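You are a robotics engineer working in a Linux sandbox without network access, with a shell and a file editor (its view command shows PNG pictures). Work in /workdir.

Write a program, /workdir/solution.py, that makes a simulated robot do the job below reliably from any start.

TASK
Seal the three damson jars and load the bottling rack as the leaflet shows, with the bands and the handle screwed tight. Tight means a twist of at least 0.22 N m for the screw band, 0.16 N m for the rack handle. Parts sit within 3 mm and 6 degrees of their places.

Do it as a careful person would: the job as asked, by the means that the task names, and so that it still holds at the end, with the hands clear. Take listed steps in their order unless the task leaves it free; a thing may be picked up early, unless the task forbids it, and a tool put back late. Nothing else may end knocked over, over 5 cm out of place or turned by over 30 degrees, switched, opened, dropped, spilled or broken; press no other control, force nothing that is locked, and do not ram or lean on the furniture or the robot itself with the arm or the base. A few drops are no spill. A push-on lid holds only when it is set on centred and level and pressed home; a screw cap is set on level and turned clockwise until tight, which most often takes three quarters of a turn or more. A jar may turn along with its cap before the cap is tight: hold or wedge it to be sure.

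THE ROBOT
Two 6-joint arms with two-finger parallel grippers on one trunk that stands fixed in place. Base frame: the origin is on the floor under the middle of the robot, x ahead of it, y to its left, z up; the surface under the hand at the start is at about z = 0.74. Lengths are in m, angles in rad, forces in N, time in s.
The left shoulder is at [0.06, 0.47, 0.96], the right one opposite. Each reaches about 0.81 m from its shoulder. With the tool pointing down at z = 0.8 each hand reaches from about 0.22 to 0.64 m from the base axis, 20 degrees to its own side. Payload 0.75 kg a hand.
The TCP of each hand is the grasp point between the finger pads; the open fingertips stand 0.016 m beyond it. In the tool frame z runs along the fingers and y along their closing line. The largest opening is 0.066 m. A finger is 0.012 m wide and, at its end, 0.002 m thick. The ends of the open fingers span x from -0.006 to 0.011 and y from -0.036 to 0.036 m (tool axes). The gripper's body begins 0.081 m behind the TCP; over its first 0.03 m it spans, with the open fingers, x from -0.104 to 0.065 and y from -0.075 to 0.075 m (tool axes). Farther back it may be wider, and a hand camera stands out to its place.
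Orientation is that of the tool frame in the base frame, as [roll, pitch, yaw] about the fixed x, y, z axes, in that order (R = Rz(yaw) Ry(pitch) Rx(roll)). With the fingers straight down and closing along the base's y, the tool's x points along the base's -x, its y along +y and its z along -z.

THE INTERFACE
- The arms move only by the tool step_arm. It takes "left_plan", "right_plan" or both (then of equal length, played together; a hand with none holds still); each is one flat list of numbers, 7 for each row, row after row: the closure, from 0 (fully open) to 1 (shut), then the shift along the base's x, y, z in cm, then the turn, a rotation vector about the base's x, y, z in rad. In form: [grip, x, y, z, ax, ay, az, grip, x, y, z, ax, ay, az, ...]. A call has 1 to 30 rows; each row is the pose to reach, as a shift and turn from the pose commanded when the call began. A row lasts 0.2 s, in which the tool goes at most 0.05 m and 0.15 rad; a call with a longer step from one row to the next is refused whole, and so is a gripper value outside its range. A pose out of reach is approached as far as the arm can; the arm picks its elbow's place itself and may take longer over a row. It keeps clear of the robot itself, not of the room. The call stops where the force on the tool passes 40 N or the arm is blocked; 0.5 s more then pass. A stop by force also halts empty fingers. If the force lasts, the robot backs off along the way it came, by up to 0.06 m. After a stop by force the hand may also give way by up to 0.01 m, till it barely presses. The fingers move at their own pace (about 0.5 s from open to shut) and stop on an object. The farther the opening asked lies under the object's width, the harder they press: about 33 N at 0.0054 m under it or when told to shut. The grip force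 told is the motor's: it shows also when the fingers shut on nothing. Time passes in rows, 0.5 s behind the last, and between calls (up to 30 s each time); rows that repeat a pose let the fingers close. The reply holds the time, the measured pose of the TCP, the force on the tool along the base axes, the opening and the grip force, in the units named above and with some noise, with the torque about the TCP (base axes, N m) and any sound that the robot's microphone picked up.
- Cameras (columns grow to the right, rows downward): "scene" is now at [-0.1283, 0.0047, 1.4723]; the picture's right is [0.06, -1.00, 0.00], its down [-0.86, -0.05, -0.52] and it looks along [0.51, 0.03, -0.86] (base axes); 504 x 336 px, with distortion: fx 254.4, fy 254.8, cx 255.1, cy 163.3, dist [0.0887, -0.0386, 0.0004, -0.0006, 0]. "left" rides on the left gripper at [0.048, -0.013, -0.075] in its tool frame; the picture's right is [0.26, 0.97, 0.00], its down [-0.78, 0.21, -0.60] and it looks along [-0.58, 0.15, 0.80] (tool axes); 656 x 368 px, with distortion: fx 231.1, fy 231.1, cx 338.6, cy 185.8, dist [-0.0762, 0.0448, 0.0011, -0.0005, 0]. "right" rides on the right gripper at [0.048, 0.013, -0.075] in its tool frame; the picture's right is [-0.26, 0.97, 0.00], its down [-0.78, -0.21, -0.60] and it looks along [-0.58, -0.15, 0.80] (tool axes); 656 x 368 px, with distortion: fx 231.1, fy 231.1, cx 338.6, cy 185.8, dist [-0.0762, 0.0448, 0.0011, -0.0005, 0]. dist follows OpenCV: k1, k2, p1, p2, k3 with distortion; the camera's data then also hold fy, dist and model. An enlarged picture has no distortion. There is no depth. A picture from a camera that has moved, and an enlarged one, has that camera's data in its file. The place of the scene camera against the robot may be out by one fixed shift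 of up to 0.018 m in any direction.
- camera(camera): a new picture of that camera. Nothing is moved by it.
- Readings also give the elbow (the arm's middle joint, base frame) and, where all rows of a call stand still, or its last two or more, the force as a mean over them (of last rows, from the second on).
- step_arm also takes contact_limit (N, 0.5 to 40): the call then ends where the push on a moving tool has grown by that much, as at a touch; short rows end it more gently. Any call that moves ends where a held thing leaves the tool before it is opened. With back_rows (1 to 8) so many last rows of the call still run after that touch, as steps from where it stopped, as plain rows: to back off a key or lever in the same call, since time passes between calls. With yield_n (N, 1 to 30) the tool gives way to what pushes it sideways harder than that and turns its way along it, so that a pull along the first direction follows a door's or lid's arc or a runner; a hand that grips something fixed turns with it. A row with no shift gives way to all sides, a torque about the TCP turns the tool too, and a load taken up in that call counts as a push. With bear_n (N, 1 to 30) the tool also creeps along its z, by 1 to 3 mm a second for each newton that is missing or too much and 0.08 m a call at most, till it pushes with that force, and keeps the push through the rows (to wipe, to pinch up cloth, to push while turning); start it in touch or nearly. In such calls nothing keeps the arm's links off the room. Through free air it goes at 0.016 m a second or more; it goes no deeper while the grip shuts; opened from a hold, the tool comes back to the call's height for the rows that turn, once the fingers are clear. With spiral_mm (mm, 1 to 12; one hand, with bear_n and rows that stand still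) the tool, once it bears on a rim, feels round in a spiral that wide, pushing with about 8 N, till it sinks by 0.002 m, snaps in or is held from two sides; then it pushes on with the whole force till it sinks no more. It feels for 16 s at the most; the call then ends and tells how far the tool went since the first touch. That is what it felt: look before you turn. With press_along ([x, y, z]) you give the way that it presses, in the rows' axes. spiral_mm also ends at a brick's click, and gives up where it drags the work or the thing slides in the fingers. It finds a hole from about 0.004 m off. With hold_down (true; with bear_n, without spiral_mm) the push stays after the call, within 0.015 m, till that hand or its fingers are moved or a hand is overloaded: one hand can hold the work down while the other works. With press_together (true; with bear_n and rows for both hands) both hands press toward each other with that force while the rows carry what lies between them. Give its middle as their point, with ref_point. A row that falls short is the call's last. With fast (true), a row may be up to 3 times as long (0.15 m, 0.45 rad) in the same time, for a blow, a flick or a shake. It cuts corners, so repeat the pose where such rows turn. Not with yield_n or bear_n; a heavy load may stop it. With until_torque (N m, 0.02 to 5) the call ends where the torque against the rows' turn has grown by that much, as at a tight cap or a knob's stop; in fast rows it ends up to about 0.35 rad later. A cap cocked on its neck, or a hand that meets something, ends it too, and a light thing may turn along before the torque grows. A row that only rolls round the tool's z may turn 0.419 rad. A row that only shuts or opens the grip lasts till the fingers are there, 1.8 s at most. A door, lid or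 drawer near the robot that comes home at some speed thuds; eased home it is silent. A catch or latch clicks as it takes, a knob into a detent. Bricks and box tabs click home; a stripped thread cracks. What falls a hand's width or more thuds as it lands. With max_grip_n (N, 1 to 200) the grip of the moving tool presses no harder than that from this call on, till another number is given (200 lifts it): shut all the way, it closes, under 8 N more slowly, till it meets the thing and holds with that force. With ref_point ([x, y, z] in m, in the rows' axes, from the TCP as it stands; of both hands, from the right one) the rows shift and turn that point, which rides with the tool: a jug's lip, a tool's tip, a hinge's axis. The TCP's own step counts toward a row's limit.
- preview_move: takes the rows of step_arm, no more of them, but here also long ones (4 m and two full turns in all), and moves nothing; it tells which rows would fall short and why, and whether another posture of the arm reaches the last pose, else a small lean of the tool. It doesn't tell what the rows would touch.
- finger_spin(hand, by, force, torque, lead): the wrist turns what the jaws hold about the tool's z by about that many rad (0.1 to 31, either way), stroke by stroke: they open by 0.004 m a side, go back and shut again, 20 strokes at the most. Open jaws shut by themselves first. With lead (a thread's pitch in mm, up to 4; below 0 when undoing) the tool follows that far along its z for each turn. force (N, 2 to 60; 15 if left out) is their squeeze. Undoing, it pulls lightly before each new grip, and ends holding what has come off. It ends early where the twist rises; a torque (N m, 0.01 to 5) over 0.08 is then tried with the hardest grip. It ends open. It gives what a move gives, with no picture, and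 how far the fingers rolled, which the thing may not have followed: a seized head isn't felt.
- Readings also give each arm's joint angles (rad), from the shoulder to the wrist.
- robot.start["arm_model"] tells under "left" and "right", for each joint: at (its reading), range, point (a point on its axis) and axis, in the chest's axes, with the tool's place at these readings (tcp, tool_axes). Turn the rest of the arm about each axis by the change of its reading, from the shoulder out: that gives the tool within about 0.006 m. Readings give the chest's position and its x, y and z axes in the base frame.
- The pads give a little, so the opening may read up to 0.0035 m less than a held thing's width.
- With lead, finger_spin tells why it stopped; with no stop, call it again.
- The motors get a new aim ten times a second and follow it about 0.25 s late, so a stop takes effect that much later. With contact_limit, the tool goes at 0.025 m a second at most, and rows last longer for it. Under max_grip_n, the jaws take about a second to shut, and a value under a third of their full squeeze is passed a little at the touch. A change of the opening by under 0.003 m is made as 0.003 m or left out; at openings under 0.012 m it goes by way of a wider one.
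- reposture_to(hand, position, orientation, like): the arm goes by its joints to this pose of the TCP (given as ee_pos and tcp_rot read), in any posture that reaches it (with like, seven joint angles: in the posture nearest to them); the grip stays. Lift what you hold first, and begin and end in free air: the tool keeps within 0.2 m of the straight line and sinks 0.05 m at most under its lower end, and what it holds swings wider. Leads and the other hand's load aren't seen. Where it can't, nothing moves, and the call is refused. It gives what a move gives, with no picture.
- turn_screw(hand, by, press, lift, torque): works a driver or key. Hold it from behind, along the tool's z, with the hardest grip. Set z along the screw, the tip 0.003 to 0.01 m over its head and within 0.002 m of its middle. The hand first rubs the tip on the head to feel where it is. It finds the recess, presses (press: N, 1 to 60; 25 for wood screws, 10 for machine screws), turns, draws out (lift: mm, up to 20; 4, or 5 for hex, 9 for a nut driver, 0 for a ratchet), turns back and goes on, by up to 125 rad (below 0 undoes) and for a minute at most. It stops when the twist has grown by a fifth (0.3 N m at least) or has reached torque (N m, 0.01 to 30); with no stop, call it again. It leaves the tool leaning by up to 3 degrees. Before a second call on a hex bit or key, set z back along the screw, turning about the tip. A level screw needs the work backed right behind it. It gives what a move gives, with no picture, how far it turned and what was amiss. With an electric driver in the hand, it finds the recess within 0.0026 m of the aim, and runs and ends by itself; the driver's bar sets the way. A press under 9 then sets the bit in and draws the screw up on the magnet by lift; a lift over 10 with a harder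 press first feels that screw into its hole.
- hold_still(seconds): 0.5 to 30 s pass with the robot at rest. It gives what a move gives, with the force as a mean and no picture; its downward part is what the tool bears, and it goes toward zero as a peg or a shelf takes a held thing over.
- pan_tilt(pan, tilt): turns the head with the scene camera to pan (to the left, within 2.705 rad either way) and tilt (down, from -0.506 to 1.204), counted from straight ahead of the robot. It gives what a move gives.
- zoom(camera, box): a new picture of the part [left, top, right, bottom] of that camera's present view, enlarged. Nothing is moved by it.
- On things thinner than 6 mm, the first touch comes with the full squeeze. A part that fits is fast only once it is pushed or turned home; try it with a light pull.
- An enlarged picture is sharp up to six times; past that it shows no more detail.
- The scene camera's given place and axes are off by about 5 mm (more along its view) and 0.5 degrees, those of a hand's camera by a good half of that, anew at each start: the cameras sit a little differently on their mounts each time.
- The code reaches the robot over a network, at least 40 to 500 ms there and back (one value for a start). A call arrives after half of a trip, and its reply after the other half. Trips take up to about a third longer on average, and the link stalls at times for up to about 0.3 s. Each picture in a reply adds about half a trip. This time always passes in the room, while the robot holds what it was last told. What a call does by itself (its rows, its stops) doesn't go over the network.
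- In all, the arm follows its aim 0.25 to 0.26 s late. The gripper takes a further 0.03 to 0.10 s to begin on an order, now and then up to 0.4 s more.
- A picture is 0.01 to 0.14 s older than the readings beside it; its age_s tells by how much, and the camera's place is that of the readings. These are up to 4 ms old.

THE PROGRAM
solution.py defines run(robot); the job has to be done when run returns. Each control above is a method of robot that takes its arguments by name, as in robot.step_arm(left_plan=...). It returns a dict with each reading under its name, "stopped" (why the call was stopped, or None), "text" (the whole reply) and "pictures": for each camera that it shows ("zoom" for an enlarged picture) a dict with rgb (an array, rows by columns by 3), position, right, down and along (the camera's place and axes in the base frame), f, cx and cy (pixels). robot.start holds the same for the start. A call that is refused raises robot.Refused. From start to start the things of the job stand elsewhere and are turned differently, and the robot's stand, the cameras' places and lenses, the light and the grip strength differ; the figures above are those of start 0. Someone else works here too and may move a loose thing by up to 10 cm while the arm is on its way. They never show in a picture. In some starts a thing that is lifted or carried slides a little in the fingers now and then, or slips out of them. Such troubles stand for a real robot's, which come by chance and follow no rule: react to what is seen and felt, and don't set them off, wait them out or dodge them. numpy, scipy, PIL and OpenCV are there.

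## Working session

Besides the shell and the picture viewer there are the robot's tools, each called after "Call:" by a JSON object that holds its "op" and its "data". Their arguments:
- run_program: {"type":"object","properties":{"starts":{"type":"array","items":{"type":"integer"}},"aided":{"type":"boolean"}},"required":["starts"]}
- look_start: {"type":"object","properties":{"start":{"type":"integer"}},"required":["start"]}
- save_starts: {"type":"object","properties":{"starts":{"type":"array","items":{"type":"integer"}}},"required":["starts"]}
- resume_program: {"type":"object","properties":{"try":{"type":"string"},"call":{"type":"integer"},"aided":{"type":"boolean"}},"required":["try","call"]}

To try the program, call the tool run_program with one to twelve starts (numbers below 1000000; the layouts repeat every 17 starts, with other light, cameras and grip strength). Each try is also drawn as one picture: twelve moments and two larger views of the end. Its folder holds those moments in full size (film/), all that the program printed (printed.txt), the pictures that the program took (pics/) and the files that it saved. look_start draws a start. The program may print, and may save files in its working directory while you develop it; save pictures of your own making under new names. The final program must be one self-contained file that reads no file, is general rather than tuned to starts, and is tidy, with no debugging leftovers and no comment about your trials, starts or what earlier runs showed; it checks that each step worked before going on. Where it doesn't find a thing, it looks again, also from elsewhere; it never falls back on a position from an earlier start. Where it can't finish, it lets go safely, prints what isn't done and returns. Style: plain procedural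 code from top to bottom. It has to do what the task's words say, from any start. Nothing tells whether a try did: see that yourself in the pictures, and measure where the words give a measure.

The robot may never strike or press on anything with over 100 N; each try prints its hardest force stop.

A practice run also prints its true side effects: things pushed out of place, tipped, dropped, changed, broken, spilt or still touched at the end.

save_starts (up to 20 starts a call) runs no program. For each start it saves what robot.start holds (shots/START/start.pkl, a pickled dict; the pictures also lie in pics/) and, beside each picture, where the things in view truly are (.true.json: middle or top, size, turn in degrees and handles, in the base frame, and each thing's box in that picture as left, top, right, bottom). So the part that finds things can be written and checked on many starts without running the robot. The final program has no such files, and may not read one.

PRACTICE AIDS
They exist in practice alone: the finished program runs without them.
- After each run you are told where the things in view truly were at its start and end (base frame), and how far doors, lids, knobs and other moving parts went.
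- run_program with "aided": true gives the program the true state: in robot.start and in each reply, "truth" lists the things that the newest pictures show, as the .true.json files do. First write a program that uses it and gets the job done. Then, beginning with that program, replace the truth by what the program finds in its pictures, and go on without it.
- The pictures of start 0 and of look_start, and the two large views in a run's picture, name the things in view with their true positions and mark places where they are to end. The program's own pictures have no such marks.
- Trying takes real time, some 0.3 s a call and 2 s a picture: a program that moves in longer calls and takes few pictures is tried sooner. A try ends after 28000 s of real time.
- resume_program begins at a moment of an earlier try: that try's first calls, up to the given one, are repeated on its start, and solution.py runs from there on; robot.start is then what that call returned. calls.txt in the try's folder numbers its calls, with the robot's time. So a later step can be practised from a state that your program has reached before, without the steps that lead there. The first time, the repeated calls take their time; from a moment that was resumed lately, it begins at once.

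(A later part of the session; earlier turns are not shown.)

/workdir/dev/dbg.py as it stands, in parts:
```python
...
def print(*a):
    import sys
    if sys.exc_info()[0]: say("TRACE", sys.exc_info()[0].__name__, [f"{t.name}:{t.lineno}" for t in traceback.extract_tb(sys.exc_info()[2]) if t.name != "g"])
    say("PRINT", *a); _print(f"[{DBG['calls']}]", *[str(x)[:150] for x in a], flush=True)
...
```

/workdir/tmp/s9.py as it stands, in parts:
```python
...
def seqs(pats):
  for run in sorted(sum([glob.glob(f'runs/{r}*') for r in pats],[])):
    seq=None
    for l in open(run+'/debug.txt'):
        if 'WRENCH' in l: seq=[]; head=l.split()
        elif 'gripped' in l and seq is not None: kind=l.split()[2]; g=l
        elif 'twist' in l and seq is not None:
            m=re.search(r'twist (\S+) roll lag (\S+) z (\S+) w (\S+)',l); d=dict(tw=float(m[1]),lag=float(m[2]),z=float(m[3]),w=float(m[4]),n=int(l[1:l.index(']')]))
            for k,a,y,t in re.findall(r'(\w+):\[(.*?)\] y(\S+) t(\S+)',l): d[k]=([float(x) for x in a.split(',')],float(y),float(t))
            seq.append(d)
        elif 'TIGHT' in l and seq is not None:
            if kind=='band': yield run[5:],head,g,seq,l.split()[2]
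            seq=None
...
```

```bash
cd /workdir && cat src/a_core.py src/h_plan.py
```

```text
"""Seal three damson jars and load the bottling rack as the leaflet shows."""
import itertools

import cv2
import numpy as np
from scipy.optimize import least_squares
from scipy.spatial.transform import Rotation

# ---------------------------------------------------------------- geometry

TABLE = 0.74
UP = np.array([0.0, 0.0, 1.0])
EYE = np.eye(3)
DOWN = np.diag([-1.0, 1.0, -1.0])


def norm(v):
    return float(np.linalg.norm(v))


def unit(v):
    return np.asarray(v, float) / max(norm(v), 1e-12)


def cross(a, b):
    return np.array([a[1] * b[2] - a[2] * b[1], a[2] * b[0] - a[0] * b[2], a[0] * b[1] - a[1] * b[0]])


def rx(a):
    c, s = np.cos(a), np.sin(a)
    return np.array([[1, 0, 0], [0, c, -s], [0, s, c]])


def ry(a):
    c, s = np.cos(a), np.sin(a)
    return np.array([[c, 0, s], [0, 1, 0], [-s, 0, c]])


def rz(a):
    c, s = np.cos(a), np.sin(a)
    return np.array([[c, -s, 0], [s, c, 0], [0, 0, 1]])


def turn(v):
    """The rotation matrix of a rotation vector."""
    return cv2.Rodrigues(np.asarray(v, float))[0]


def turn_of(R):
    """The rotation vector of a rotation matrix."""
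    return Rotation.from_matrix(R).as_rotvec()


def angle(a, b):
    return float(np.arctan2(norm(cross(a, b)), np.dot(a, b)))


def swing(a, b):
    """The smallest rotation that takes direction a to direction b."""
    axis = cross(a, b)
    if norm(axis) < 1e-9:
        axis = cross(a, [0.6, 0.7, 0.3])
    return turn(unit(axis) * angle(a, b))


def heading(a):
    return np.array([np.cos(a), np.sin(a), 0.0])


def compose(a, b):
    """Poses are (position, rotation) pairs; this is pose b, given in frame a, in a's own frame of reference."""
    return a[0] + a[1] @ b[0], a[1] @ b[1]


def invert(a):
    return -a[1].T @ a[0], a[1].T


def shifted(a, d):
    return a[0] + d, a[1]


# ---------------------------------------------------------------- the arms' kinematics

SIDE = {"left": -1, "right": 1}
OTHER = {"left": "right", "right": "left"}
SHOULDER = {hand: np.array([0.06, -0.47 * s, 0.96]) for hand, s in SIDE.items()}
UPPER_ARM = np.array([0.05955, 0.0, 0.3])
FOREARM = 0.3
WRIST_TO_TCP = 0.1997
LINK_TO_TOOL = np.array([[0, 0, 1.0], [0, 1, 0], [-1, 0, 0]])
# Joint ranges that are used: the elbow stays bent and the wrist stays away from its straight, singular posture.
JOINT_MIN = np.array([-1.2, -1.1, 0.42, -2.9, 0.28, -2.97])
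JOINT_MAX = np.array([1.7, 1.21, 2.9, 2.9, 2.12, 2.97])
OVERRUN = np.array([0.05, 0.01, 0.02, 0.05, 0.04, 0.05])  # how far a move that is under way may pass them
MAX_OPENING = 0.066

ARM = {}


def chain(hand, q):
    """The nominal tool pose at joint angles q, with the joints' axes and a point on each."""
    s, base = SIDE[hand], SHOULDER[hand]
    waist = rz(s * q[0])
    upper = waist @ ry(q[1])
    fore = upper @ ry(q[2] - np.pi / 2)
    rolled = fore @ rx(s * q[3])
    palm = rolled @ ry(q[4]) @ rx(s * q[5])
    elbow = base + upper @ UPPER_ARM
    wrist = elbow + FOREARM * fore[:, 0]
    axes = np.array([s * UP, waist[:, 1], waist[:, 1], s * fore[:, 0], rolled[:, 1], s * palm[:, 0]])
    points = np.array([base, base, elbow, wrist, wrist, wrist])
    return wrist + WRIST_TO_TCP * palm[:, 0], palm @ LINK_TO_TOOL, axes, points


def forward(hand, q):
    return chain(hand, q)[:2]


def inverse(hand, pose):
    """Joint angles for a nominal tool pose, or None where it is out of reach."""
    s, palm = SIDE[hand], pose[1] @ LINK_TO_TOOL.T
    w = pose[0] - WRIST_TO_TCP * palm[:, 0] - SHOULDER[hand]
    out, a, d = np.hypot(w[0], w[1]), norm(UPPER_ARM), norm(w)
    if not 0.05 < d < a + FOREARM - 1e-4:
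        return None
    kink = np.arctan2(UPPER_ARM[0], UPPER_ARM[2])
    waist = np.arctan2(w[1], w[0])
    lift = np.arctan2(out, w[2]) - np.arccos((a * a + d * d - FOREARM ** 2) / (2 * a * d)) - kink
    bend = np.pi - np.arccos((a * a + FOREARM ** 2 - d * d) / (2 * a * FOREARM)) + kink
    M = (rz(waist) @ ry(lift + bend - np.pi / 2)).T @ palm
    return np.array([s * waist, lift, bend, s * np.arctan2(M[1, 0], -M[2, 0]),
                     np.arccos(np.clip(M[0, 0], -1, 1)), s * np.arctan2(M[0, 1], M[0, 2])])


def gravity_levers(q):
    """How hard the arm's weight pulls on each joint, as a lever arm in m."""
    pitch = q[1] + q[2] - np.pi / 2
    upper = UPPER_ARM[0] * np.cos(q[1]) + UPPER_ARM[2] * np.sin(q[1])
    palm = 0.03 * (np.cos(pitch) * np.cos(q[4]) - np.sin(pitch) * np.cos(q[3]) * np.sin(q[4]))
    fore = 0.52 * FOREARM * np.cos(pitch) + palm
    twist = -0.03 * np.cos(pitch) * np.sin(q[3]) * np.sin(q[4])
    nod = 0.03 * (np.cos(pitch) * np.cos(q[3]) * np.cos(q[4]) - np.sin(pitch) * np.sin(q[4]))
    return np.array([0.0, 0.83 * upper + fore, fore, twist, nod, 0.0])


# An arm's errors: joint zeros (6), bending under its weight (6), base shift and turn (6), camera shift and turn (6).
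ERROR_SPREAD = np.array([0.02, 0.02, 0.02, 0.03, 0.03, 0.04, 1e-6, 0.03, 0.06, 0.1, 0.1, 1e-6,
                         0.008, 0.008, 0.008, 0.01, 0.01, 0.01, 0.004, 0.004, 0.004, 0.008, 0.008, 0.008])


def camera_pose(hand, q, errors=None):
    """Where a hand's camera truly is when its arm reads q."""
    e = ARM[hand]["errors"] if errors is None else errors
    p, R = forward(hand, q + e[:6] + e[6:12] * gravity_levers(q))
    B = turn(e[15:18])
    flange = SHOULDER[hand] + e[12:15] + B @ (p - SHOULDER[hand]), B @ R
    mount = ARM[hand]["mount"]
    return compose(flange, (mount[0] + e[18:21], turn(e[21:24]) @ mount[1]))


def tool_pose(hand, q=None):
    """Where the fingers truly are when the arm reads q (by default: now)."""
    return compose(camera_pose(hand, ARM[hand]["q"] if q is None else q), ARM[hand]["fingers"])


def joints_for(hand, pose, margin=0.0):
    """The readings at which the fingers truly have this pose, or None where the arm cannot take it."""
    e, mount = ARM[hand]["errors"], ARM[hand]["mount"]
    camera = compose(pose, invert(ARM[hand]["fingers"]))
    p, R = compose(camera, invert((mount[0] + e[18:21], turn(e[21:24]) @ mount[1])))
    B = turn(-e[15:18])
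    q = inverse(hand, (SHOULDER[hand] + B @ (p - SHOULDER[hand] - e[12:15]), B @ R))
    if q is None:
        return None
    q = q - e[:6]
    q = q - e[6:12] * gravity_levers(q)
    q[5] = (q[5] + np.pi) % (2 * np.pi) - np.pi
    return q if (q > JOINT_MIN + margin).all() and (q < JOINT_MAX - margin).all() else None




# ---------------------------------------------------------------- choosing grips

STROKE_STEP = np.pi / 24
STEADY_BEND = 0.62  # with its elbow straighter than this (rad), an arm jumps by millimetres
REGRIP_COST = 5.0
UPRIGHT = (0, 12, -12, 24, -24, 35, -35, 45, -45, 55)
LYING = (0, 10, 20, 30, 35, -35, 45, -45, 55, -55, 65, -65, 78, -78, 90, -90, 110, -110)
FETCHING_COST = 4  # grips that cost this much are with the very fingertips, and only fetch a part from far out
# Where a part is held: the place on it (mm beyond its axis, beside it and up), its width there (mm), how far that is
# behind the fingertips (mm), a cost, and the angles (degrees) between the tool and the part's axis.
HOLDS = {
    "jar": [((0, 0, 79), 53, 7, 0, UPRIGHT), ((0, 0, 75), 53, -2, 4, (55,)), ((0, 0, 72), 53, -11, 8, (56,))],
    "ring": [((0, 23.5, 1.2), 5, 4.4, 0, UPRIGHT), ((0, -23.5, 1.2), 5, 4.4, 0, UPRIGHT)],
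    "lid": [((0, 0, 5), 52, 4.2, 0, UPRIGHT), ((-6, 0, 5), 52, 4.2, 4, (42, 45, 48)), ((-11, 0, 5), 52, 4.2, 8, (44, 46, 48))],
    "band": [((0, 0, 15), 60, 8, 0, UPRIGHT), ((-5, 0, 15), 59, 0, 4, (43, 46, 49)), ((-11, 0, 15), 58, 0, 8, (45, 47.5, 50))],
    "handle": [((0, 0, 117), 34, 7, 0, LYING), ((0, 0, 83), 16, 4, 1, (70, -70, 90, -90, 110, -110))],
    "thermometer": [((0, 0, 91.5), 42, 7, 0, LYING), ((0, 0, 66), 5.5, 5, 1, (70, -70, 90, -90, 110, -110, 128, -128, 136, -136)),
                    ((0, 0, 45), 5.5, 6, 1, (150, -150, 165, -165))],
}
# The angles between which the hand's camera sees both a part and the seat that it goes into.
SEAT_LEAN = {"jar": (-46, 36), "lid": (-46, 46), "band": (-46, 46), "handle": (-1, 21), "thermometer": (-1, 36)}
WEIGHT = {"jar": 2.7, "ring": 0.2, "lid": 0.2, "band": 0.2, "handle": 0.8, "thermometer": 0.2}


def pad_point(up, below):
    """The middle of the finger's face where it stands this far above its lowest corner, up being a tool direction."""
    rim = np.array([finger_section(back, 0, 1)[corner] for back, corner in ((40, 0), (0, 0), (0, 2), (40, 2))])
    heights = rim @ up - (rim @ up).min() - below
    cuts = [a + (b - a) * p / (p - q) for a, b, p, q in zip(rim, rim[1:], heights, heights[1:]) if p * q < 0]
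    return np.mean(cuts, axis=0) * [1, 0, 1]


def grips(kind):
    """The ways to hold a part; "pose" is the part's pose in the tool's frame."""
    found = []
    for place, width, back, cost, leans in HOLDS[kind]:
        for lean in np.radians(leans):
            R = (ry(-lean) @ DOWN).T
            pad = np.array([PAD - 0.07e-3 * back, 0, TIP - back / 1e3])
            if kind in ("ring", "lid"):
                pad = pad_point(R[:, 2], back / 1e3)
            found.append({"pose": (pad - R @ place / 1e3, R), "pad": pad, "lean": lean, "number": len(found),
                          "cost": cost + 0.15 * (lean < 0) + 2 * max(0, -lean - 0.25) * (kind in FLAT),
                          "width": width / 1e3, "opening": min(MAX_OPENING, (width + (8 if width < 20 else 16)) / 1e3)})
    return found


def mishaps(kind, hand, grip):
    """How often this grip has been taken without the move ending well."""
    return WORLD["mishaps"].count((kind, hand, grip["number"]))


def way_out(tool):
    """The direction in which open fingers come and go."""
    return unit(UP - tool[1][:, 2])


def posture_cost(q):
    """Stretched, twisted and nearly singular postures are less exact."""
    limits = np.exp(-(np.minimum(q - JOINT_MIN, JOINT_MAX - q)) / 0.12).sum()
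    return float(limits + 2 * np.exp((JOINT_MIN[2] - q[2]) / 0.3) + 0.25 * q[3] ** 2 + 0.02 * q[5] ** 2)


def tool_at(pose, grip, spin):
    return compose((pose[0], pose[1] @ rz(spin)), invert(grip["pose"]))


def stance_cost(hand, tool, spheres, skip, bound=np.inf, rise=0.02):
    """How awkward it is to have the tool there and to come and go; infinite where it cannot be done."""
    askew = 6 * tool[1][2, 1] ** 2
    q = joints_for(hand, tool, 0.02) if tool[1][2, 2] < -0.4 and askew < bound else None
    if q is None or posture_cost(q) + askew > bound:
        return np.inf
    around = arm_spheres(hand, q, spheres)
    solid = around[around[:, 3] > 0]
    room = min(gap(around, skip, 0.015), gap(solid, skip, 0.02) - 0.004, headroom(solid) - 0.004)
    out = joints_for(hand, shifted(tool, 0.035 * way_out(tool)), 0.02)
    up = joints_for(hand, shifted(tool, rise * UP), 0.02)
    if room < 0.001 or headroom(around) < -0.004 or out is None or up is None or np.abs(up - q).max() > 1:
        return np.inf
    for share in (0.5, 1):
        room = min(room, gap(around + np.r_[0.035 * share * way_out(tool), 0], skip, 0.015))
    cost = max(posture_cost(q), posture_cost(up)) + 2.5 * np.exp(-room / 0.004) + askew
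    cost += 300 * max(0.0, -headroom(around))
    return cost if room > 0.001 else np.inf


def spins(pose):
    """Turns about a part's axis that are worth trying; the first has the jaws level."""
    axis = pose[1][:, 2]
    if abs(axis[2]) > 0.985:
        return np.arange(24) * np.pi / 12
    level = pose[1].T @ cross(UP, axis)
    first = np.arctan2(level[1], level[0]) - np.pi / 2
    return [first + half + off for off in (0, 0.2, -0.2, 0.35, -0.35, 0.5, -0.5, 0.6, -0.6) for half in (0, np.pi)]


def best_stance(hand, pose, grip, skip, rise=0.02):
    """The cost and tool pose of the best way to have the jaws round a part that has this pose."""
    spheres, best = hand_spheres(grip["opening"]), (np.inf, None)
    for spin in spins(pose):
        tool = tool_at(pose, grip, spin)
        cost = stance_cost(hand, tool, spheres, skip, best[0], rise)
        if cost < best[0]:
            best = cost, tool
    return best


def stances(kind, pose, skip, rise=0.02):
    """For each hand and grip (by its number) that can be had at this pose, the cost."""
    found = {}
    for hand in SIDE:
        if norm((pose[0] - SHOULDER[hand])[:2]) < 0.8 + HEIGHT[kind]:
            for number, grip in enumerate(grips(kind)):
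                cost, tool = best_stance(hand, pose, grip, skip, rise)
                if tool is not None:
                    cost += grip["cost"] + mishaps(kind, hand, grip)
                    cost += 400 * max(0.0, shoulder_load(hand, joints_for(hand, tool), WEIGHT[kind]) - EASY_LOAD)
                    found[hand, number] = cost + 1.5 * (1 + tool[1][2, 2])
    return found


def best_stroke(hand, pose, grip, skip, bend):
    """Tool poses, a step apart, along the longest clockwise turn of a part by this grip, the elbow keeping this bend."""
    spheres, run, best = hand_spheres(grip["opening"]), [], []
    tools = [tool_at(pose, grip, -i * STROKE_STEP) for i in range(round(2 * np.pi / STROKE_STEP))]
    free = [stance_cost(hand, tool, spheres, skip, 3.0) < np.inf and joints_for(hand, tool)[2] > bend for tool in tools]
    for tool, usable in zip(2 * tools, 2 * free):
        if not usable or run and np.abs(joints_for(hand, tool) - joints_for(hand, run[-1])).max() > 3 * STROKE_STEP:
            run = []
        run = run + [tool] if usable else []
        best = max(best, run, key=len)
    return best


# ---------------------------------------------------------------- choosing the next move

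def lying_on(part):
    """The loose parts that lie over this one."""
    def covered(a, b):
        eye = a["pose"][0] + 50 * UP
        p, R = b["pose"]
        return hidden(R.T @ (eye - p), (outline(a["kind"], a["pose"], eye, 0.002)[0] - p) @ R, SHAPE[b["kind"]]).sum()

    return [other for other in loose() if other is not part and covered(part, other) > covered(other, part)]


def resting_poses(part):
    """Poses in which a part can be put down on the bare table: some for each arm and some for both."""
    kind, table = part["kind"], WORLD["table"]
    spots = [p for p in table_grid(0.02).reshape(-1, 3) if cv2.pointPolygonTest(table, p[:2].tolist(), True) > 0.02]
    room = np.array([gap(np.r_[p + 0.008 * UP, 0][None], [part], 0.1) for p in spots])
    far = np.array([[norm((p - SHOULDER[hand])[:2]) for hand in SIDE] for p in spots])
    chosen, poses = [], []
    for awkward in 2 * [np.abs(far[:, 0] - 0.43), np.abs(far[:, 1] - 0.43), far.max(1), 2 * far.max(1)]:
        fresh = np.array([all(norm(p - other) > 0.07 for other in chosen) for p in spots])
        chosen.append(spots[np.argmax(np.minimum(room, SIZE[kind] + 0.04) - 0.2 * awkward + fresh + (room > 0.04))])
    tilts = {"handle": (0, 88.3), "thermometer": (78, 90, 180)}.get(kind, (0,))
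    for spot, tilt in itertools.product(chosen, np.radians(tilts)):
        for a in np.arange(8 if np.sin(tilt) > 0.5 else 1) * np.pi / 4:
            R = rz(a) @ ry(tilt)
            pose = np.r_[(spot - 0.7 * HEIGHT[kind] * R[:, 2])[:2], resting(kind, R)], R
            spheres = carried(pose, part_spheres(kind))
            if gap(spheres, [part]) > 0.012 and cv2.pointPolygonTest(table, pose[0][:2].tolist(), True) > 0:
                poses.append(pose)
    return poses


def detour(part, starts, goals):
    """The cheapest way to a grip among goals by putting the part down once or twice.

    Gives its cost, and the first move: hand and grip number, and the pose to put it down in.
    """
    stops = [(pose, with_full_rack(stances, part["kind"], pose, [part])) for pose in resting_poses(part)]
    held, best = {key: (cost, key, None) for key, cost in starts.items()}, (np.inf, None, None)
    for _ in range(2):
        before, held = held, {}
        for pose, here in stops:
            shared = [key for key in here if key in before]
            if shared:
                key = min(shared, key=lambda key: before[key][0] + here[key])
                cost, first, stop = before[key]
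                cramped = 60 * (0.03 - gap(carried(pose, part_spheres(part["kind"])), [part]))
                for then in here:
                    total = cost + here[key] + here[then] + cramped + REGRIP_COST
                    if total < held.get(then, (np.inf,))[0]:
                        held[then] = total, first, stop or pose
        for key in set(held) & set(goals):
            if held[key][0] + goals[key] < best[0]:
                best = (held[key][0] + goals[key],) + held[key][1:]
    return best


def firm(kind, found):
    """Of the stances found, those whose grips do more than fetch the part."""
    return {key: cost for key, cost in found.items() if grips(kind)[key[1]]["cost"] < FETCHING_COST}


def seat_stances(kind, place, part):
    """The costs of the grips that can seat a part; one that leans far lets a lid or band swing when it touches."""
    found = firm(kind, stances(kind, seat_of(kind, place), [part] + stack(place), DEPTH[kind] + 0.015))
    leans, (least, most) = [np.degrees(grip["lean"]) for grip in grips(kind)], SEAT_LEAN.get(kind, (-90, 90))
    return {key: cost * (3 if kind == "handle" else 2) + 6 * (kind in ("lid", "band") and abs(leans[key[1]]) > 40)
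            for key, cost in found.items() if least < leans[key[1]] < most}


def clearing_move(part, depth=0):
    """The move (part, hand and grip, pose) that puts a part, or first what is in its way, aside."""
    starts = stances(part["kind"], part["pose"], [part])
    if lying_on(part) or not starts:
        return unblocking_move(part, depth)
    _, key, pose = detour(part, starts, {(hand, n): 0.5 * grip["cost"] + 2 * abs(abs(grip["lean"]) - 0.8) for hand in SIDE
                                         for n, grip in enumerate(grips(part["kind"]))})
    if key is None:
        raise no_room(f"the {part['kind']} cannot be put aside")
    return part, key, pose


def unblocking_move(part, depth=0):
    """The move that takes away what lies on a part or keeps the fingers from it."""
    spheres = carried(part["pose"], part_spheres(part["kind"]))
    near = [other for other in loose() if other is not part and gap_to_part(spheres, other["kind"], other["pose"]) < 0.12]
    freeing = [some for n in (1, 2) for some in itertools.combinations(near, n)
               if not lying_on(part) and stances(part["kind"], part["pose"], [part, *some])]
    if depth > 2 or not freeing and not lying_on(part):
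        raise no_room(f"the {part['kind']} cannot be reached")
    return clearing_move((lying_on(part) or freeing[0])[0], depth + 1)


def with_full_rack(function, *arguments):
    """The function's result as it would be with a jar in each cup."""
    parts = WORLD["parts"]
    WORLD["parts"] = parts + [{"kind": "jar", "pose": shifted(seat_of("jar", place), 0.006 * UP), "done": True}
                              for place in open_places("jar")]
    result = function(*arguments)
    WORLD["parts"] = parts
    return result


def in_the_way(part, kind):
    """Whether a part has to go before those of this kind are loaded: it lies on the rack, or jars would shut it in."""
    lowered = carried(shifted(part["pose"], -0.004 * UP), part_spheres(part["kind"]))
    if any(other.get("done") and gap_to_part(lowered, other["kind"], other["pose"]) < 0 for other in WORLD["parts"]):
        return True
    arguments = part["kind"], part["pose"], [part]
    shut_in = part["kind"] != kind == "jar" and not firm(part["kind"], with_full_rack(stances, *arguments))
    return shut_in and bool(stances(*arguments))


def next_move(kind):
    """What to do next for a part of this kind: the part, the hand and grip, and a place's number or a pose to go to."""
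    parts, places = loose(kind), open_places(kind)
    for other in loose():
        if in_the_way(other, kind):
            return clearing_move(other)
    if not parts:
        raise RuntimeError(f"no {kind} is found")
    starts = [{} if lying_on(part) else stances(kind, part["pose"], [part]) for part in parts]
    goals = [seat_stances(kind, place, parts[0]) for place in places]
    direct = {(i, j): min([(start[key] + goal[key], key) for key in start if key in goal] + [(4 * REGRIP_COST, ())])
              for i, start in enumerate(starts) for j, goal in enumerate(goals)}
    pairings = [list(zip(some, order_)) for some in itertools.permutations(range(len(parts)), min(len(parts), len(places)))
                for order_ in itertools.permutations(range(len(places)), len(some))]
    pairs = min(pairings, key=lambda pairs: sum(direct[pair][0] for pair in pairs))
    i, j = max(pairs, key=lambda pair: (bool(starts[pair[0]]), min(goals[pair[1]].values(), default=0)))
    if not starts[i]:
        return unblocking_move(parts[i])
    cost, key = direct[i, j]
    if cost > 1.5 * REGRIP_COST:
        longer, first, pose = detour(parts[i], starts[i], goals[j])
        if longer < cost or not key:
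            if first is None:
                raise no_room(f"no way is found to bring the {kind} to its place")
            return parts[i], first, pose
    return parts[i], key, places[j]
```

```bash
cd /workdir && cat > tmp/tw.py <<'E'
# tw.py GLOB : twist sequences of band tightenings
import sys,glob,re
for f in sorted(sum([glob.glob(f'/workdir/runs/{g}/debug.txt') for g in sys.argv[1:]],[])):
    L=open(f).read().split('\n'); i=0
    while i<len(L):
        if 'WRENCH' in L[i]:
            j=i+1; T=[]; g=''
            while j<len(L) and 'TIGHT' not in L[j] and 'PRINT' not in L[j]:
                if 'gripped' in L[j]: g=L[j]
                m=re.search(r'twist (\S+) roll lag (\S+) z (\S+) w (\S+)',L[j])
                if m: T.append([float(x) for x in m.groups()])
                j+=1
            if 'gripped band' in g:
                F=re.search(r'force (\S+)',g).group(1); w=L[i].split()
                print(f.split('/')[-2].replace('_start','_'),w[2][0],w[3],w[5],'F',F,'|',' '.join(str(round(100*t[0])) for t in T),'' if j<len(L) and 'TIGHT' in L[j] and 'None' not in L[j] else 'XX')
            i=j
        i+=1
E
python3 tmp/tw.py '04[012]_*' '039*' | cut -c1-170
```

```text
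039_138 l 0 0.99 F 33.0 | 8 20 35 31 29 7 4 13 20 27 49 
039_138 l 0 0.99 F 32.9 | 8 10 8 6 9 4 8 8 23 33 30 32 23 20 33 49 
039_138 l 0 1.01 F 32.8 | 3 3 2 8 10 20 26 35 43 
039_139 l 24 0.95 F 32.8 | 9 15 4 26 29 16 38 40 44 
039_139 l 12 0.99 F 33.0 | 11 4 8 3 6 9 7 8 17 18 36 37 48 
039_139 l 0 0.70 F 33.1 | 11 6 3 -1 2 5 5 14 20 39 22 29 23 17 22 35 55 
039_145 l 24 0.97 F 33.4 | 5 17 18 9 9 0 12 14 24 34 22 35 36 52 
039_145 l 24 1.00 F 33.0 | 10 14 6 4 11 19 39 41 48 
039_145 l 12 0.78 F 33.5 | 3 5 4 7 -1 7 19 18 24 28 30 35 30 27 45 
039_150 l 12 1.01 F 25.9 | 0 5 2 16 24 15 35 16 6 7 4 3 21 53 
039_150 l 12 1.03 F 25.7 | 9 8 11 13 6 14 7 19 24 45 
039_150 l 0 0.65 F 26.1 | -1 -7 4 8 0 9 9 26 29 40 44 
039_155 l 0 1.00 F 23.9 | 4 0 8 13 7 4 15 13 24 31 41 47 
039_155 l 0 0.96 F 23.5 | 3 1 6 0 2 9 11 16 20 27 31 26 36 40 42 
039_155 l 0 1.00 F 23.9 | 3 7 0 2 0 3 9 4 3 1 6 1 2 6 6 5 4 4 8 9 13 12 25 31 48 
039_156 l 24 0.96 F 23.1 | 1 4 7 9 11 2 1 6 37 25 47 
039_156 l 12 0.96 F 23.0 | 1 9 0 -6 1 -7 -6 2 -2 -7 -3 -9 -6 0 -4 -5 -1 5 -1 -4 1 -2 3 2 6 -2 -1 -1 -2 3 3 0 3 1 4 XX
039_156 l 12 0.97 F 23.1 | -1 11 21 20 17 24 9 -5 3 0 11 22 19 19 18 46 
039_156 l 0 0.69 F 23.2 | 6 5 3 8 5 5 5 2 7 16 28 29 38 48 
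039_162 l 24 0.98 F 32.8 | -2 3 6 2 5 10 7 -7 3 -10 -3 -10 5 -9 8 14 26 27 37 50 
039_162 l 24 1.01 F 33.3 | -11 15 3 12 11 11 6 9 -8 -1 -3 -3 13 27 48 
039_162 l 12 0.75 F 32.8 | 20 14 15 9 11 -1 4 6 17 22 11 28 35 49 
040_170 l 0 0.95 F 31.6 | 0 6 1 6 1 3 5 1 4 2 7 2 6 1 3 5 5 5 -2 4 8 4 7 1 8 5 0 -1 3 8 15 13 18 28 38 XX
040_170 l 0 0.95 F 32.1 | 6 1 6 6 14 13 24 24 30 45 
040_170 l 0 0.99 F 31.8 | 12 15 16 24 26 31 29 10 -1 7 5 14 29 6 32 51 
040_170 l 0 1.01 F 32.3 | -5 -2 8 4 6 22 24 35 48 
040_172 l 0 1.00 F 33.1 | 8 6 8 7 14 7 16 30 22 27 27 49 
040_172 l 0 0.94 F 32.7 | 4 2 8 5 10 12 20 11 17 44 
040_172 l 0 0.99 F 33.0 | 1 6 7 6 11 11 19 34 37 42 
040_173 l 24 0.96 F 33.0 | 5 9 16 17 21 37 34 43 
040_173 l 12 0.97 F 32.5 | 12 13 29 36 52 
040_173 l 0 0.68 F 33.3 | 4 9 10 12 20 23 28 21 25 2 2 5 13 17 37 48 
040_174 l 0 0.97 F 33.0 | 8 7 9 23 18 23 23 35 22 34 24 38 55 
040_174 l 0 1.03 F 33.0 | 16 14 29 11 9 9 12 14 19 22 37 48 
040_174 l 0 0.98 F 32.6 | 7 11 15 10 7 1 5 8 14 39 45 
040_176 l 0 0.83 F 23.4 | 9 13 28 28 15 0 2 4 5 19 41 43 
040_176 l 0 0.95 F 22.7 | 2 3 6 4 1 5 1 1 4 1 2 1 3 5 3 1 1 0 7 4 7 0 6 3 0 5 6 6 8 5 4 1 0 2 3 XX
040_176 l 0 0.97 F 22.4 | 1 6 11 15 13 17 16 38 47 
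040_176 l 0 1.01 F 23.2 | 4 5 6 8 6 6 20 23 24 35 42 
040_182 r 0 0.98 F 33.0 | 18 22 42 52 
040_182 r 0 0.99 F 33.5 | 10 10 20 18 15 17 13 1 2 13 10 17 30 26 31 43 
040_182 r 0 1.00 F 33.2 | 5 -5 -3 1 11 5 6 10 8 20 24 19 40 51 
040_183 r 0 1.00 F 33.1 | 10 11 22 20 26 35 52 
040_183 r 12 1.00 F 32.7 | 11 13 27 40 42 48 
040_183 r 0 1.01 F 33.7 | 3 5 5 3 4 11 11 15 15 19 34 45 
040_184 l 24 1.00 F 33.2 | -4 4 4 9 7 13 20 18 27 13 28 44 
040_184 l 24 1.01 F 33.4 | 0 1 2 11 14 7 31 42 43 
040_184 l 0 0.55 F 32.8 | 6 1 -2 5 1 7 16 21 28 53 
041_188 r 24 0.95 F 28.0 | -7 12 9 2 2 -2 -1 8 14 25 42 34 33 73 
041_188 r 24 1.02 F 28.1 | -2 3 12 27 19 26 22 6 7 4 2 16 17 35 56 
041_188 r 0 0.61 F 27.7 | 3 6 5 5 5 6 8 19 26 45 
041_192 l 0 1.01 F 20.9 | 1 16 17 15 19 18 20 27 16 15 23 25 29 30 29 4 1 4 26 34 38 44 
041_192 l 0 1.03 F 21.1 | 2 8 1 10 15 12 7 12 3 9 5 18 22 24 46 
041_192 l 0 0.97 F 21.6 | -4 4 9 10 9 6 20 16 21 25 25 28 19 15 20 28 45 
041_194 l 0 1.00 F 33.4 | 3 0 0 0 6 4 4 5 4 6 7 8 3 4 5 4 6 5 8 2 8 2 10 8 5 7 9 12 17 38 39 33 25 27 33 45 
041_194 l 0 0.96 F 32.9 | -6 6 1 7 6 6 5 16 20 31 29 22 29 43 
041_194 l 0 1.00 F 33.2 | 8 1 9 8 10 8 15 17 16 24 40 42 
041_195 r 0 0.97 F 20.6 | 4 9 14 21 26 42 
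041_195 r 0 0.98 F 20.4 | 3 -6 8 3 2 4 2 1 4 4 3 3 2 -2 8 1 4 -1 12 15 35 52 
041_195 r 0 0.99 F 21.0 | -1 6 3 2 6 2 0 8 22 25 33 33 30 27 36 17 23 20 33 28 54 
041_197 l 0 0.96 F 31.7 | -1 0 7 9 9 12 14 32 48 
041_197 l 0 1.00 F 31.9 | 6 10 6 8 14 19 14 24 30 43 
041_197 l 0 0.99 F 32.1 | -3 5 7 14 16 28 33 42 42 41 42 
041_198 l 0 0.99 F 33.1 | -3 6 7 9 9 1 8 7 12 23 34 39 30 31 32 48 
041_198 l 0 1.01 F 32.5 | 3 14 8 12 16 15 17 17 35 46 
041_198 l 0 0.99 F 32.7 | 0 5 7 9 0 8 29 35 44 
041_202 l 0 0.98 F 32.9 | -3 -2 0 1 0 5 10 12 17 24 51 
041_202 l 0 0.99 F 32.9 | 2 15 12 7 16 36 45 
041_202 l 0 0.99 F 33.4 | -6 13 12 2 -1 -1 6 3 15 24 32 42 
041_203 l 0 0.98 F 33.4 | -2 1 -2 5 -1 2 0 -2 3 8 3 3 2 1 0 1 1 0 -1 -2 -4 2 7 14 20 24 32 48 
041_203 l 0 1.00 F 33.0 | -3 9 10 18 7 12 8 5 10 16 4 10 16 35 43 
041_203 l 0 1.00 F 33.0 | 0 10 7 4 11 11 22 34 41 51 
042_187 l 0 0.95 F 23.1 | -6 11 6 14 6 7 2 2 1 10 22 23 40 44 
042_187 l 0 0.99 F 23.0 | 9 11 22 31 32 13 7 7 11 16 34 52 
042_187 l 0 0.99 F 23.0 | 2 2 2 12 11 14 18 31 27 39 24 43 
042_189 l 0 0.99 F 32.7 | 12 4 17 13 23 24 32 36 32 64 
042_189 l 0 0.95 F 33.0 | -5 4 18 18 3 3 4 10 16 21 34 50 
042_189 l 0 0.99 F 33.2 | -1 3 6 2 -3 6 4 6 5 12 11 9 4 10 26 38 59 
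042_190 l 24 0.94 F 32.9 | 8 13 4 23 15 9 32 8 24 33 43 
042_190 l 12 0.98 F 33.3 | -4 2 17 -2 13 10 32 45 
042_190 l 0 0.67 F 33.1 | -2 0 5 8 18 18 23 37 32 34 22 4 4 3 15 24 44 
042_191 l 0 1.01 F 32.9 | 4 7 3 6 1 16 14 24 31 34 43 
042_191 l 0 1.02 F 33.1 | 4 5 -2 4 5 11 5 8 17 5 9 16 23 26 33 47 
042_191 l 0 1.00 F 33.0 | -2 1 5 9 3 7 13 25 31 48 
042_193 l 0 0.74 F 28.7 | 1 0 5 7 9 20 24 16 20 4 36 42 50 
042_193 l 0 0.99 F 29.3 | 3 3 3 2 2 3 2 2 3 2 9 9 13 23 28 32 33 30 22 28 41 52 
042_193 l 0 0.99 F 29.0 | 2 5 12 5 11 23 29 31 17 30 42 
042_196 l 24 0.98 F 27.1 | 8 8 12 10 -4 8 2 13 12 31 30 33 25 17 30 35 33 69 
042_196 l 24 1.03 F 27.1 | -9 5 18 10 27 43 
042_196 l 12 0.78 F 27.2 | -5 11 12 10 4 8 3 8 15 19 21 27 30 29 42 
042_199 r 0 0.99 F 20.6 | 1 6 1 9 9 23 24 35 40 41 17 6 1 10 21 36 62 
042_199 r 0 0.99 F 20.7 | 1 2 1 1 3 6 5 -1 5 -2 1 4 4 3 -3 7 14 12 28 23 22 14 30 38 47 
042_199 r 0 0.99 F 21.0 | 2 5 2 0 1 -2 0 2 -3 -1 -4 -9 0 3 -1 6 10 18 20 29 39 53 
042_200 r 0 1.01 F 33.2 | -1 3 10 9 20 16 24 42 41 53 
042_200 r 0 0.97 F 33.4 | 1 10 7 9 18 28 33 47 
042_200 r 0 0.98 F 33.3 | -4 13 10 21 28 40 39 55 
```

```bash
cd /workdir && cat > tmp/tw2.py <<'E'
# tw2.py RUN k : the k-th band tightening in detail
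import sys,re
L=open(f'/workdir/runs/{sys.argv[1]}/debug.txt').read().split('\n')
I=[i for i,l in enumerate(L) if 'WRENCH' in l][int(sys.argv[2])]
for l in L[I:]:
    if 'twist' in l: print(re.sub(r'roll lag|band:|jar:|rack:|\[\d+\] +twist','',l).replace(', ',' '))
    if 'TIGHT' in l or 'PRINT' in l: print(l); break
E
python3 tmp/tw2.py 042_start199 0; python3 tmp/tw2.py 041_start192 0;  python3 tmp/tw2.py 040_start176 1 | awk 'NR%3==0'; python3 tmp/tw2.py 041_start194 0 | tail -14
```

```text
 0.01  7 z 847.1 w 0.0577 [395 -80 835] y72 t9 [402 -80 794] y87 t9  [341 -79 757] y-92 t0
 0.06  9 z 846.9 w 0.0577 [395 -80 835] y70 t10 [402 -80 794] y86 t10  [341 -79 757] y-92 t0
 0.01  13 z 846.6 w 0.0577 [395 -81 835] y68 t10 [402 -81 794] y84 t10  [341 -79 757] y-92 t0
 0.09  13 z 846.5 w 0.0577 [395 -81 835] y65 t10 [402 -81 794] y83 t10  [341 -79 757] y-92 t0
 0.09  11 z 846.7 w 0.0577 [394 -82 835] y63 t10 [402 -81 794] y81 t10  [341 -79 757] y-92 t0
 0.23  18 z 846.6 w 0.0577 [394 -82 835] y61 t10 [401 -81 794] y81 t10  [341 -79 757] y-92 t0
 0.24  21 z 846.6 w 0.0577 [394 -81 835] y59 t11 [401 -81 794] y80 t11  [341 -79 757] y-92 t0
 0.35  25 z 846.6 w 0.0577 [393 -81 835] y57 t11 [401 -80 795] y79 t11  [341 -79 757] y-92 t0
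 0.40  33 z 846.6 w 0.0577 [393 -81 835] y56 t11 [401 -80 795] y78 t11  [341 -79 757] y-92 t0
 0.41  34 z 846.3 w 0.0577 [393 -81 835] y53 t11 [401 -81 795] y76 t11  [341 -79 757] y-92 t0
 0.17  13 z 846.4 w 0.0577 [393 -81 835] y50 t11 [401 -81 795] y73 t11  [341 -79 757] y-92 t0
 0.06  8 z 846.5 w 0.0577 [392 -80 835] y47 t12 [401 -80 795] y70 t12  [341 -79 757] y-92 t0
 0.01  9 z 846.4 w 0.0577 [392 -80 835] y45 t12 [400 -81 795] y68 t12  [341 -79 757] y-92 t0
 0.10  7 z 846.6 w 0.0577 [391 -82 835] y43 t13 [400 -81 795] y66 t13  [341 -79 757] y-92 t0
 0.21  13 z 846.8 w 0.0577 [390 -82 835] y41 t13 [400 -81 795] y64 t13  [341 -79 757] y-92 t0
 0.36  26 z 846.7 w 0.0577 [390 -82 835] y40 t14 [400 -81 795] y63 t14  [341 -79 757] y-92 t0
 0.62  45 z 846.7 w 0.0577 [390 -82 835] y39 t14 [399 -81 795] y62 t14  [341 -79 757] y-92 t0
[589] TIGHT right
 0.01  1 z 845.2 w 0.0586 [427 85 835] y169 t10 [434 82 794] y-72 t10  [380 111 757] y3 t0
 0.16  -5 z 845.2 w 0.0586 [427 86 835] y167 t10 [433 83 794] y-74 t10  [380 111 757] y3 t0
 0.17  -8 z 845.1 w 0.0586 [427 86 835] y165 t10 [433 83 794] y-74 t10  [380 111 757] y3 t0
 0.15  -11 z 845.1 w 0.0586 [427 86 835] y164 t10 [433 83 795] y-75 t10  [380 111 757] y3 t0
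 0.19  -20 z 844.8 w 0.0586 [426 86 835] y162 t11 [433 83 795] y-75 t11  [380 111 757] y3 t0
 0.18  -19 z 844.6 w 0.0586 [426 86 835] y161 t11 [433 83 795] y-76 t11  [380 111 757] y3 t0
 0.20  -15 z 844.5 w 0.0586 [426 85 835] y160 t11 [433 83 795] y-77 t11  [380 111 757] y3 t0
 0.27  -15 z 844.3 w 0.0589 [426 85 835] y160 t11 [433 82 795] y-77 t11  [380 111 757] y3 t0
 0.16  -5 z 844.2 w 0.0586 [426 85 835] y159 t11 [433 82 795] y-77 t11  [380 111 757] y3 t0
 0.15  -2 z 843.8 w 0.0583 [426 85 835] y159 t11 [433 82 795] y-78 t11  [380 111 757] y3 t0
 0.23  -13 z 843.8 w 0.0583 [425 85 835] y159 t11 [433 82 795] y-78 t11  [380 111 757] y3 t0
 0.25  -15 z 843.7 w 0.058 [425 85 835] y158 t11 [432 82 795] y-78 t11  [380 111 757] y3 t0
 0.29  -14 z 843.7 w 0.058 [424 85 835] y157 t11 [432 82 795] y-79 t11  [380 111 757] y2 t0
 0.30  -22 z 843.6 w 0.058 [424 85 835] y156 t12 [432 82 795] y-80 t12  [380 111 757] y2 t0
 0.29  -21 z 843.7 w 0.058 [423 85 835] y155 t12 [431 82 795] y-81 t12  [380 111 757] y2 t0
 0.04  0 z 843.9 w 0.058 [421 85 836] y152 t13 [431 82 795] y-84 t13  [380 111 757] y2 t0
 0.01  2 z 844.2 w 0.058 [419 83 836] y149 t15 [430 82 796] y-86 t15  [380 111 757] y2 t0
 0.04  3 z 844.0 w 0.0577 [418 83 836] y147 t16 [429 81 796] y-88 t16  [379 111 757] y2 t0
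 0.26  -13 z 844.1 w 0.0577 [417 83 836] y146 t16 [429 81 796] y-89 t16  [379 111 757] y2 t0
 0.34  -26 z 843.9 w 0.0577 [417 83 836] y145 t16 [429 81 796] y-90 t16  [379 111 757] y2 t0
 0.38  -30 z 843.6 w 0.058 [417 83 836] y145 t16 [429 81 796] y-90 t16  [379 111 757] y2 t0
 0.44  -24 z 843.9 w 0.058 [417 83 836] y144 t17 [428 81 796] y-90 t17  [379 111 757] y2 t0
[495] TIGHT left
 0.06  -0 z 848.5 w 0.0577 [368 -2 836] y80 t11 [367 -10 795] y-2 t11  [400 40 757] y-90 t0
 0.05  -7 z 848.2 w 0.0577 [368 -1 836] y73 t12 [367 -10 795] y-2 t12  [400 40 757] y-90 t0
 0.04  -2 z 848.5 w 0.0577 [368 1 837] y66 t13 [367 -9 795] y-2 t13  [400 41 757] y-90 t0
 0.01  -2 z 848.3 w 0.0577 [368 2 837] y58 t14 [367 -8 796] y-2 t14  [400 41 757] y-90 t0
 0.03  1 z 848.3 w 0.0577 [368 3 837] y51 t15 [367 -8 796] y-2 t15  [400 41 757] y-90 t0
 0.00  -4 z 848.3 w 0.0577 [368 4 837] y44 t15 [367 -7 796] y-2 t15  [400 41 757] y-90 t0
 0.07  1 z 848.1 w 0.0577 [368 4 836] y37 t15 [367 -7 796] y-2 t15  [400 41 757] y-90 t0
 0.03  2 z 848.1 w 0.0577 [369 4 836] y30 t16 [367 -7 796] y-2 t16  [400 41 757] y-90 t0
 0.06  -6 z 847.7 w 0.0577 [368 4 836] y24 t16 [367 -7 796] y-2 t16  [400 41 757] y-90 t0
 0.05  -7 z 847.7 w 0.0577 [369 5 836] y17 t16 [367 -7 796] y-2 t16  [400 41 757] y-90 t0
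 -0.00  -5 z 847.6 w 0.0577 [369 5 836] y10 t16 [367 -7 796] y-1 t16  [400 41 757] y-90 t0
[691] TIGHT None
 0.08  -4 z 846.7 w 0.0582 [467 77 836] y179 t14 [472 69 796] y179 t14  [444 119 757] y91 t0
 0.05  -1 z 846.8 w 0.0582 [466 77 836] y177 t14 [472 69 796] y179 t14  [444 119 757] y91 t0
 0.07  -4 z 846.7 w 0.0582 [466 77 836] y175 t14 [472 69 796] y179 t14  [444 119 757] y91 t0
 0.09  -3 z 846.7 w 0.0582 [467 77 836] y172 t14 [472 69 796] y179 t14  [444 119 757] y91 t0
 0.12  -9 z 846.6 w 0.0582 [467 77 836] y170 t14 [472 69 796] y179 t14  [444 119 757] y91 t0
 0.17  -19 z 846.7 w 0.0582 [467 77 836] y168 t14 [472 69 796] y179 t14  [444 119 757] y91 t0
 0.38  -27 z 846.7 w 0.0582 [466 77 836] y167 t14 [472 69 796] y178 t14  [444 119 757] y90 t0
 0.39  -30 z 845.8 w 0.0582 [467 77 836] y166 t14 [472 69 796] y178 t14  [444 119 757] y90 t0
 0.33  -26 z 845.5 w 0.0582 [467 77 836] y166 t14 [472 69 796] y178 t14  [444 119 757] y90 t0
 0.25  -20 z 845.2 w 0.0582 [467 77 836] y165 t14 [472 69 796] y178 t14  [444 119 757] y90 t0
 0.27  -16 z 844.7 w 0.0576 [468 77 835] y165 t13 [473 69 795] y178 t13  [444 119 757] y90 t0
 0.33  -24 z 844.7 w 0.0576 [468 77 835] y165 t13 [473 69 795] y177 t13  [444 119 757] y90 t0
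 0.45  -39 z 844.5 w 0.0576 [468 76 835] y164 t13 [473 69 795] y177 t13  [444 119 757] y90 t0
[581] TIGHT left
```

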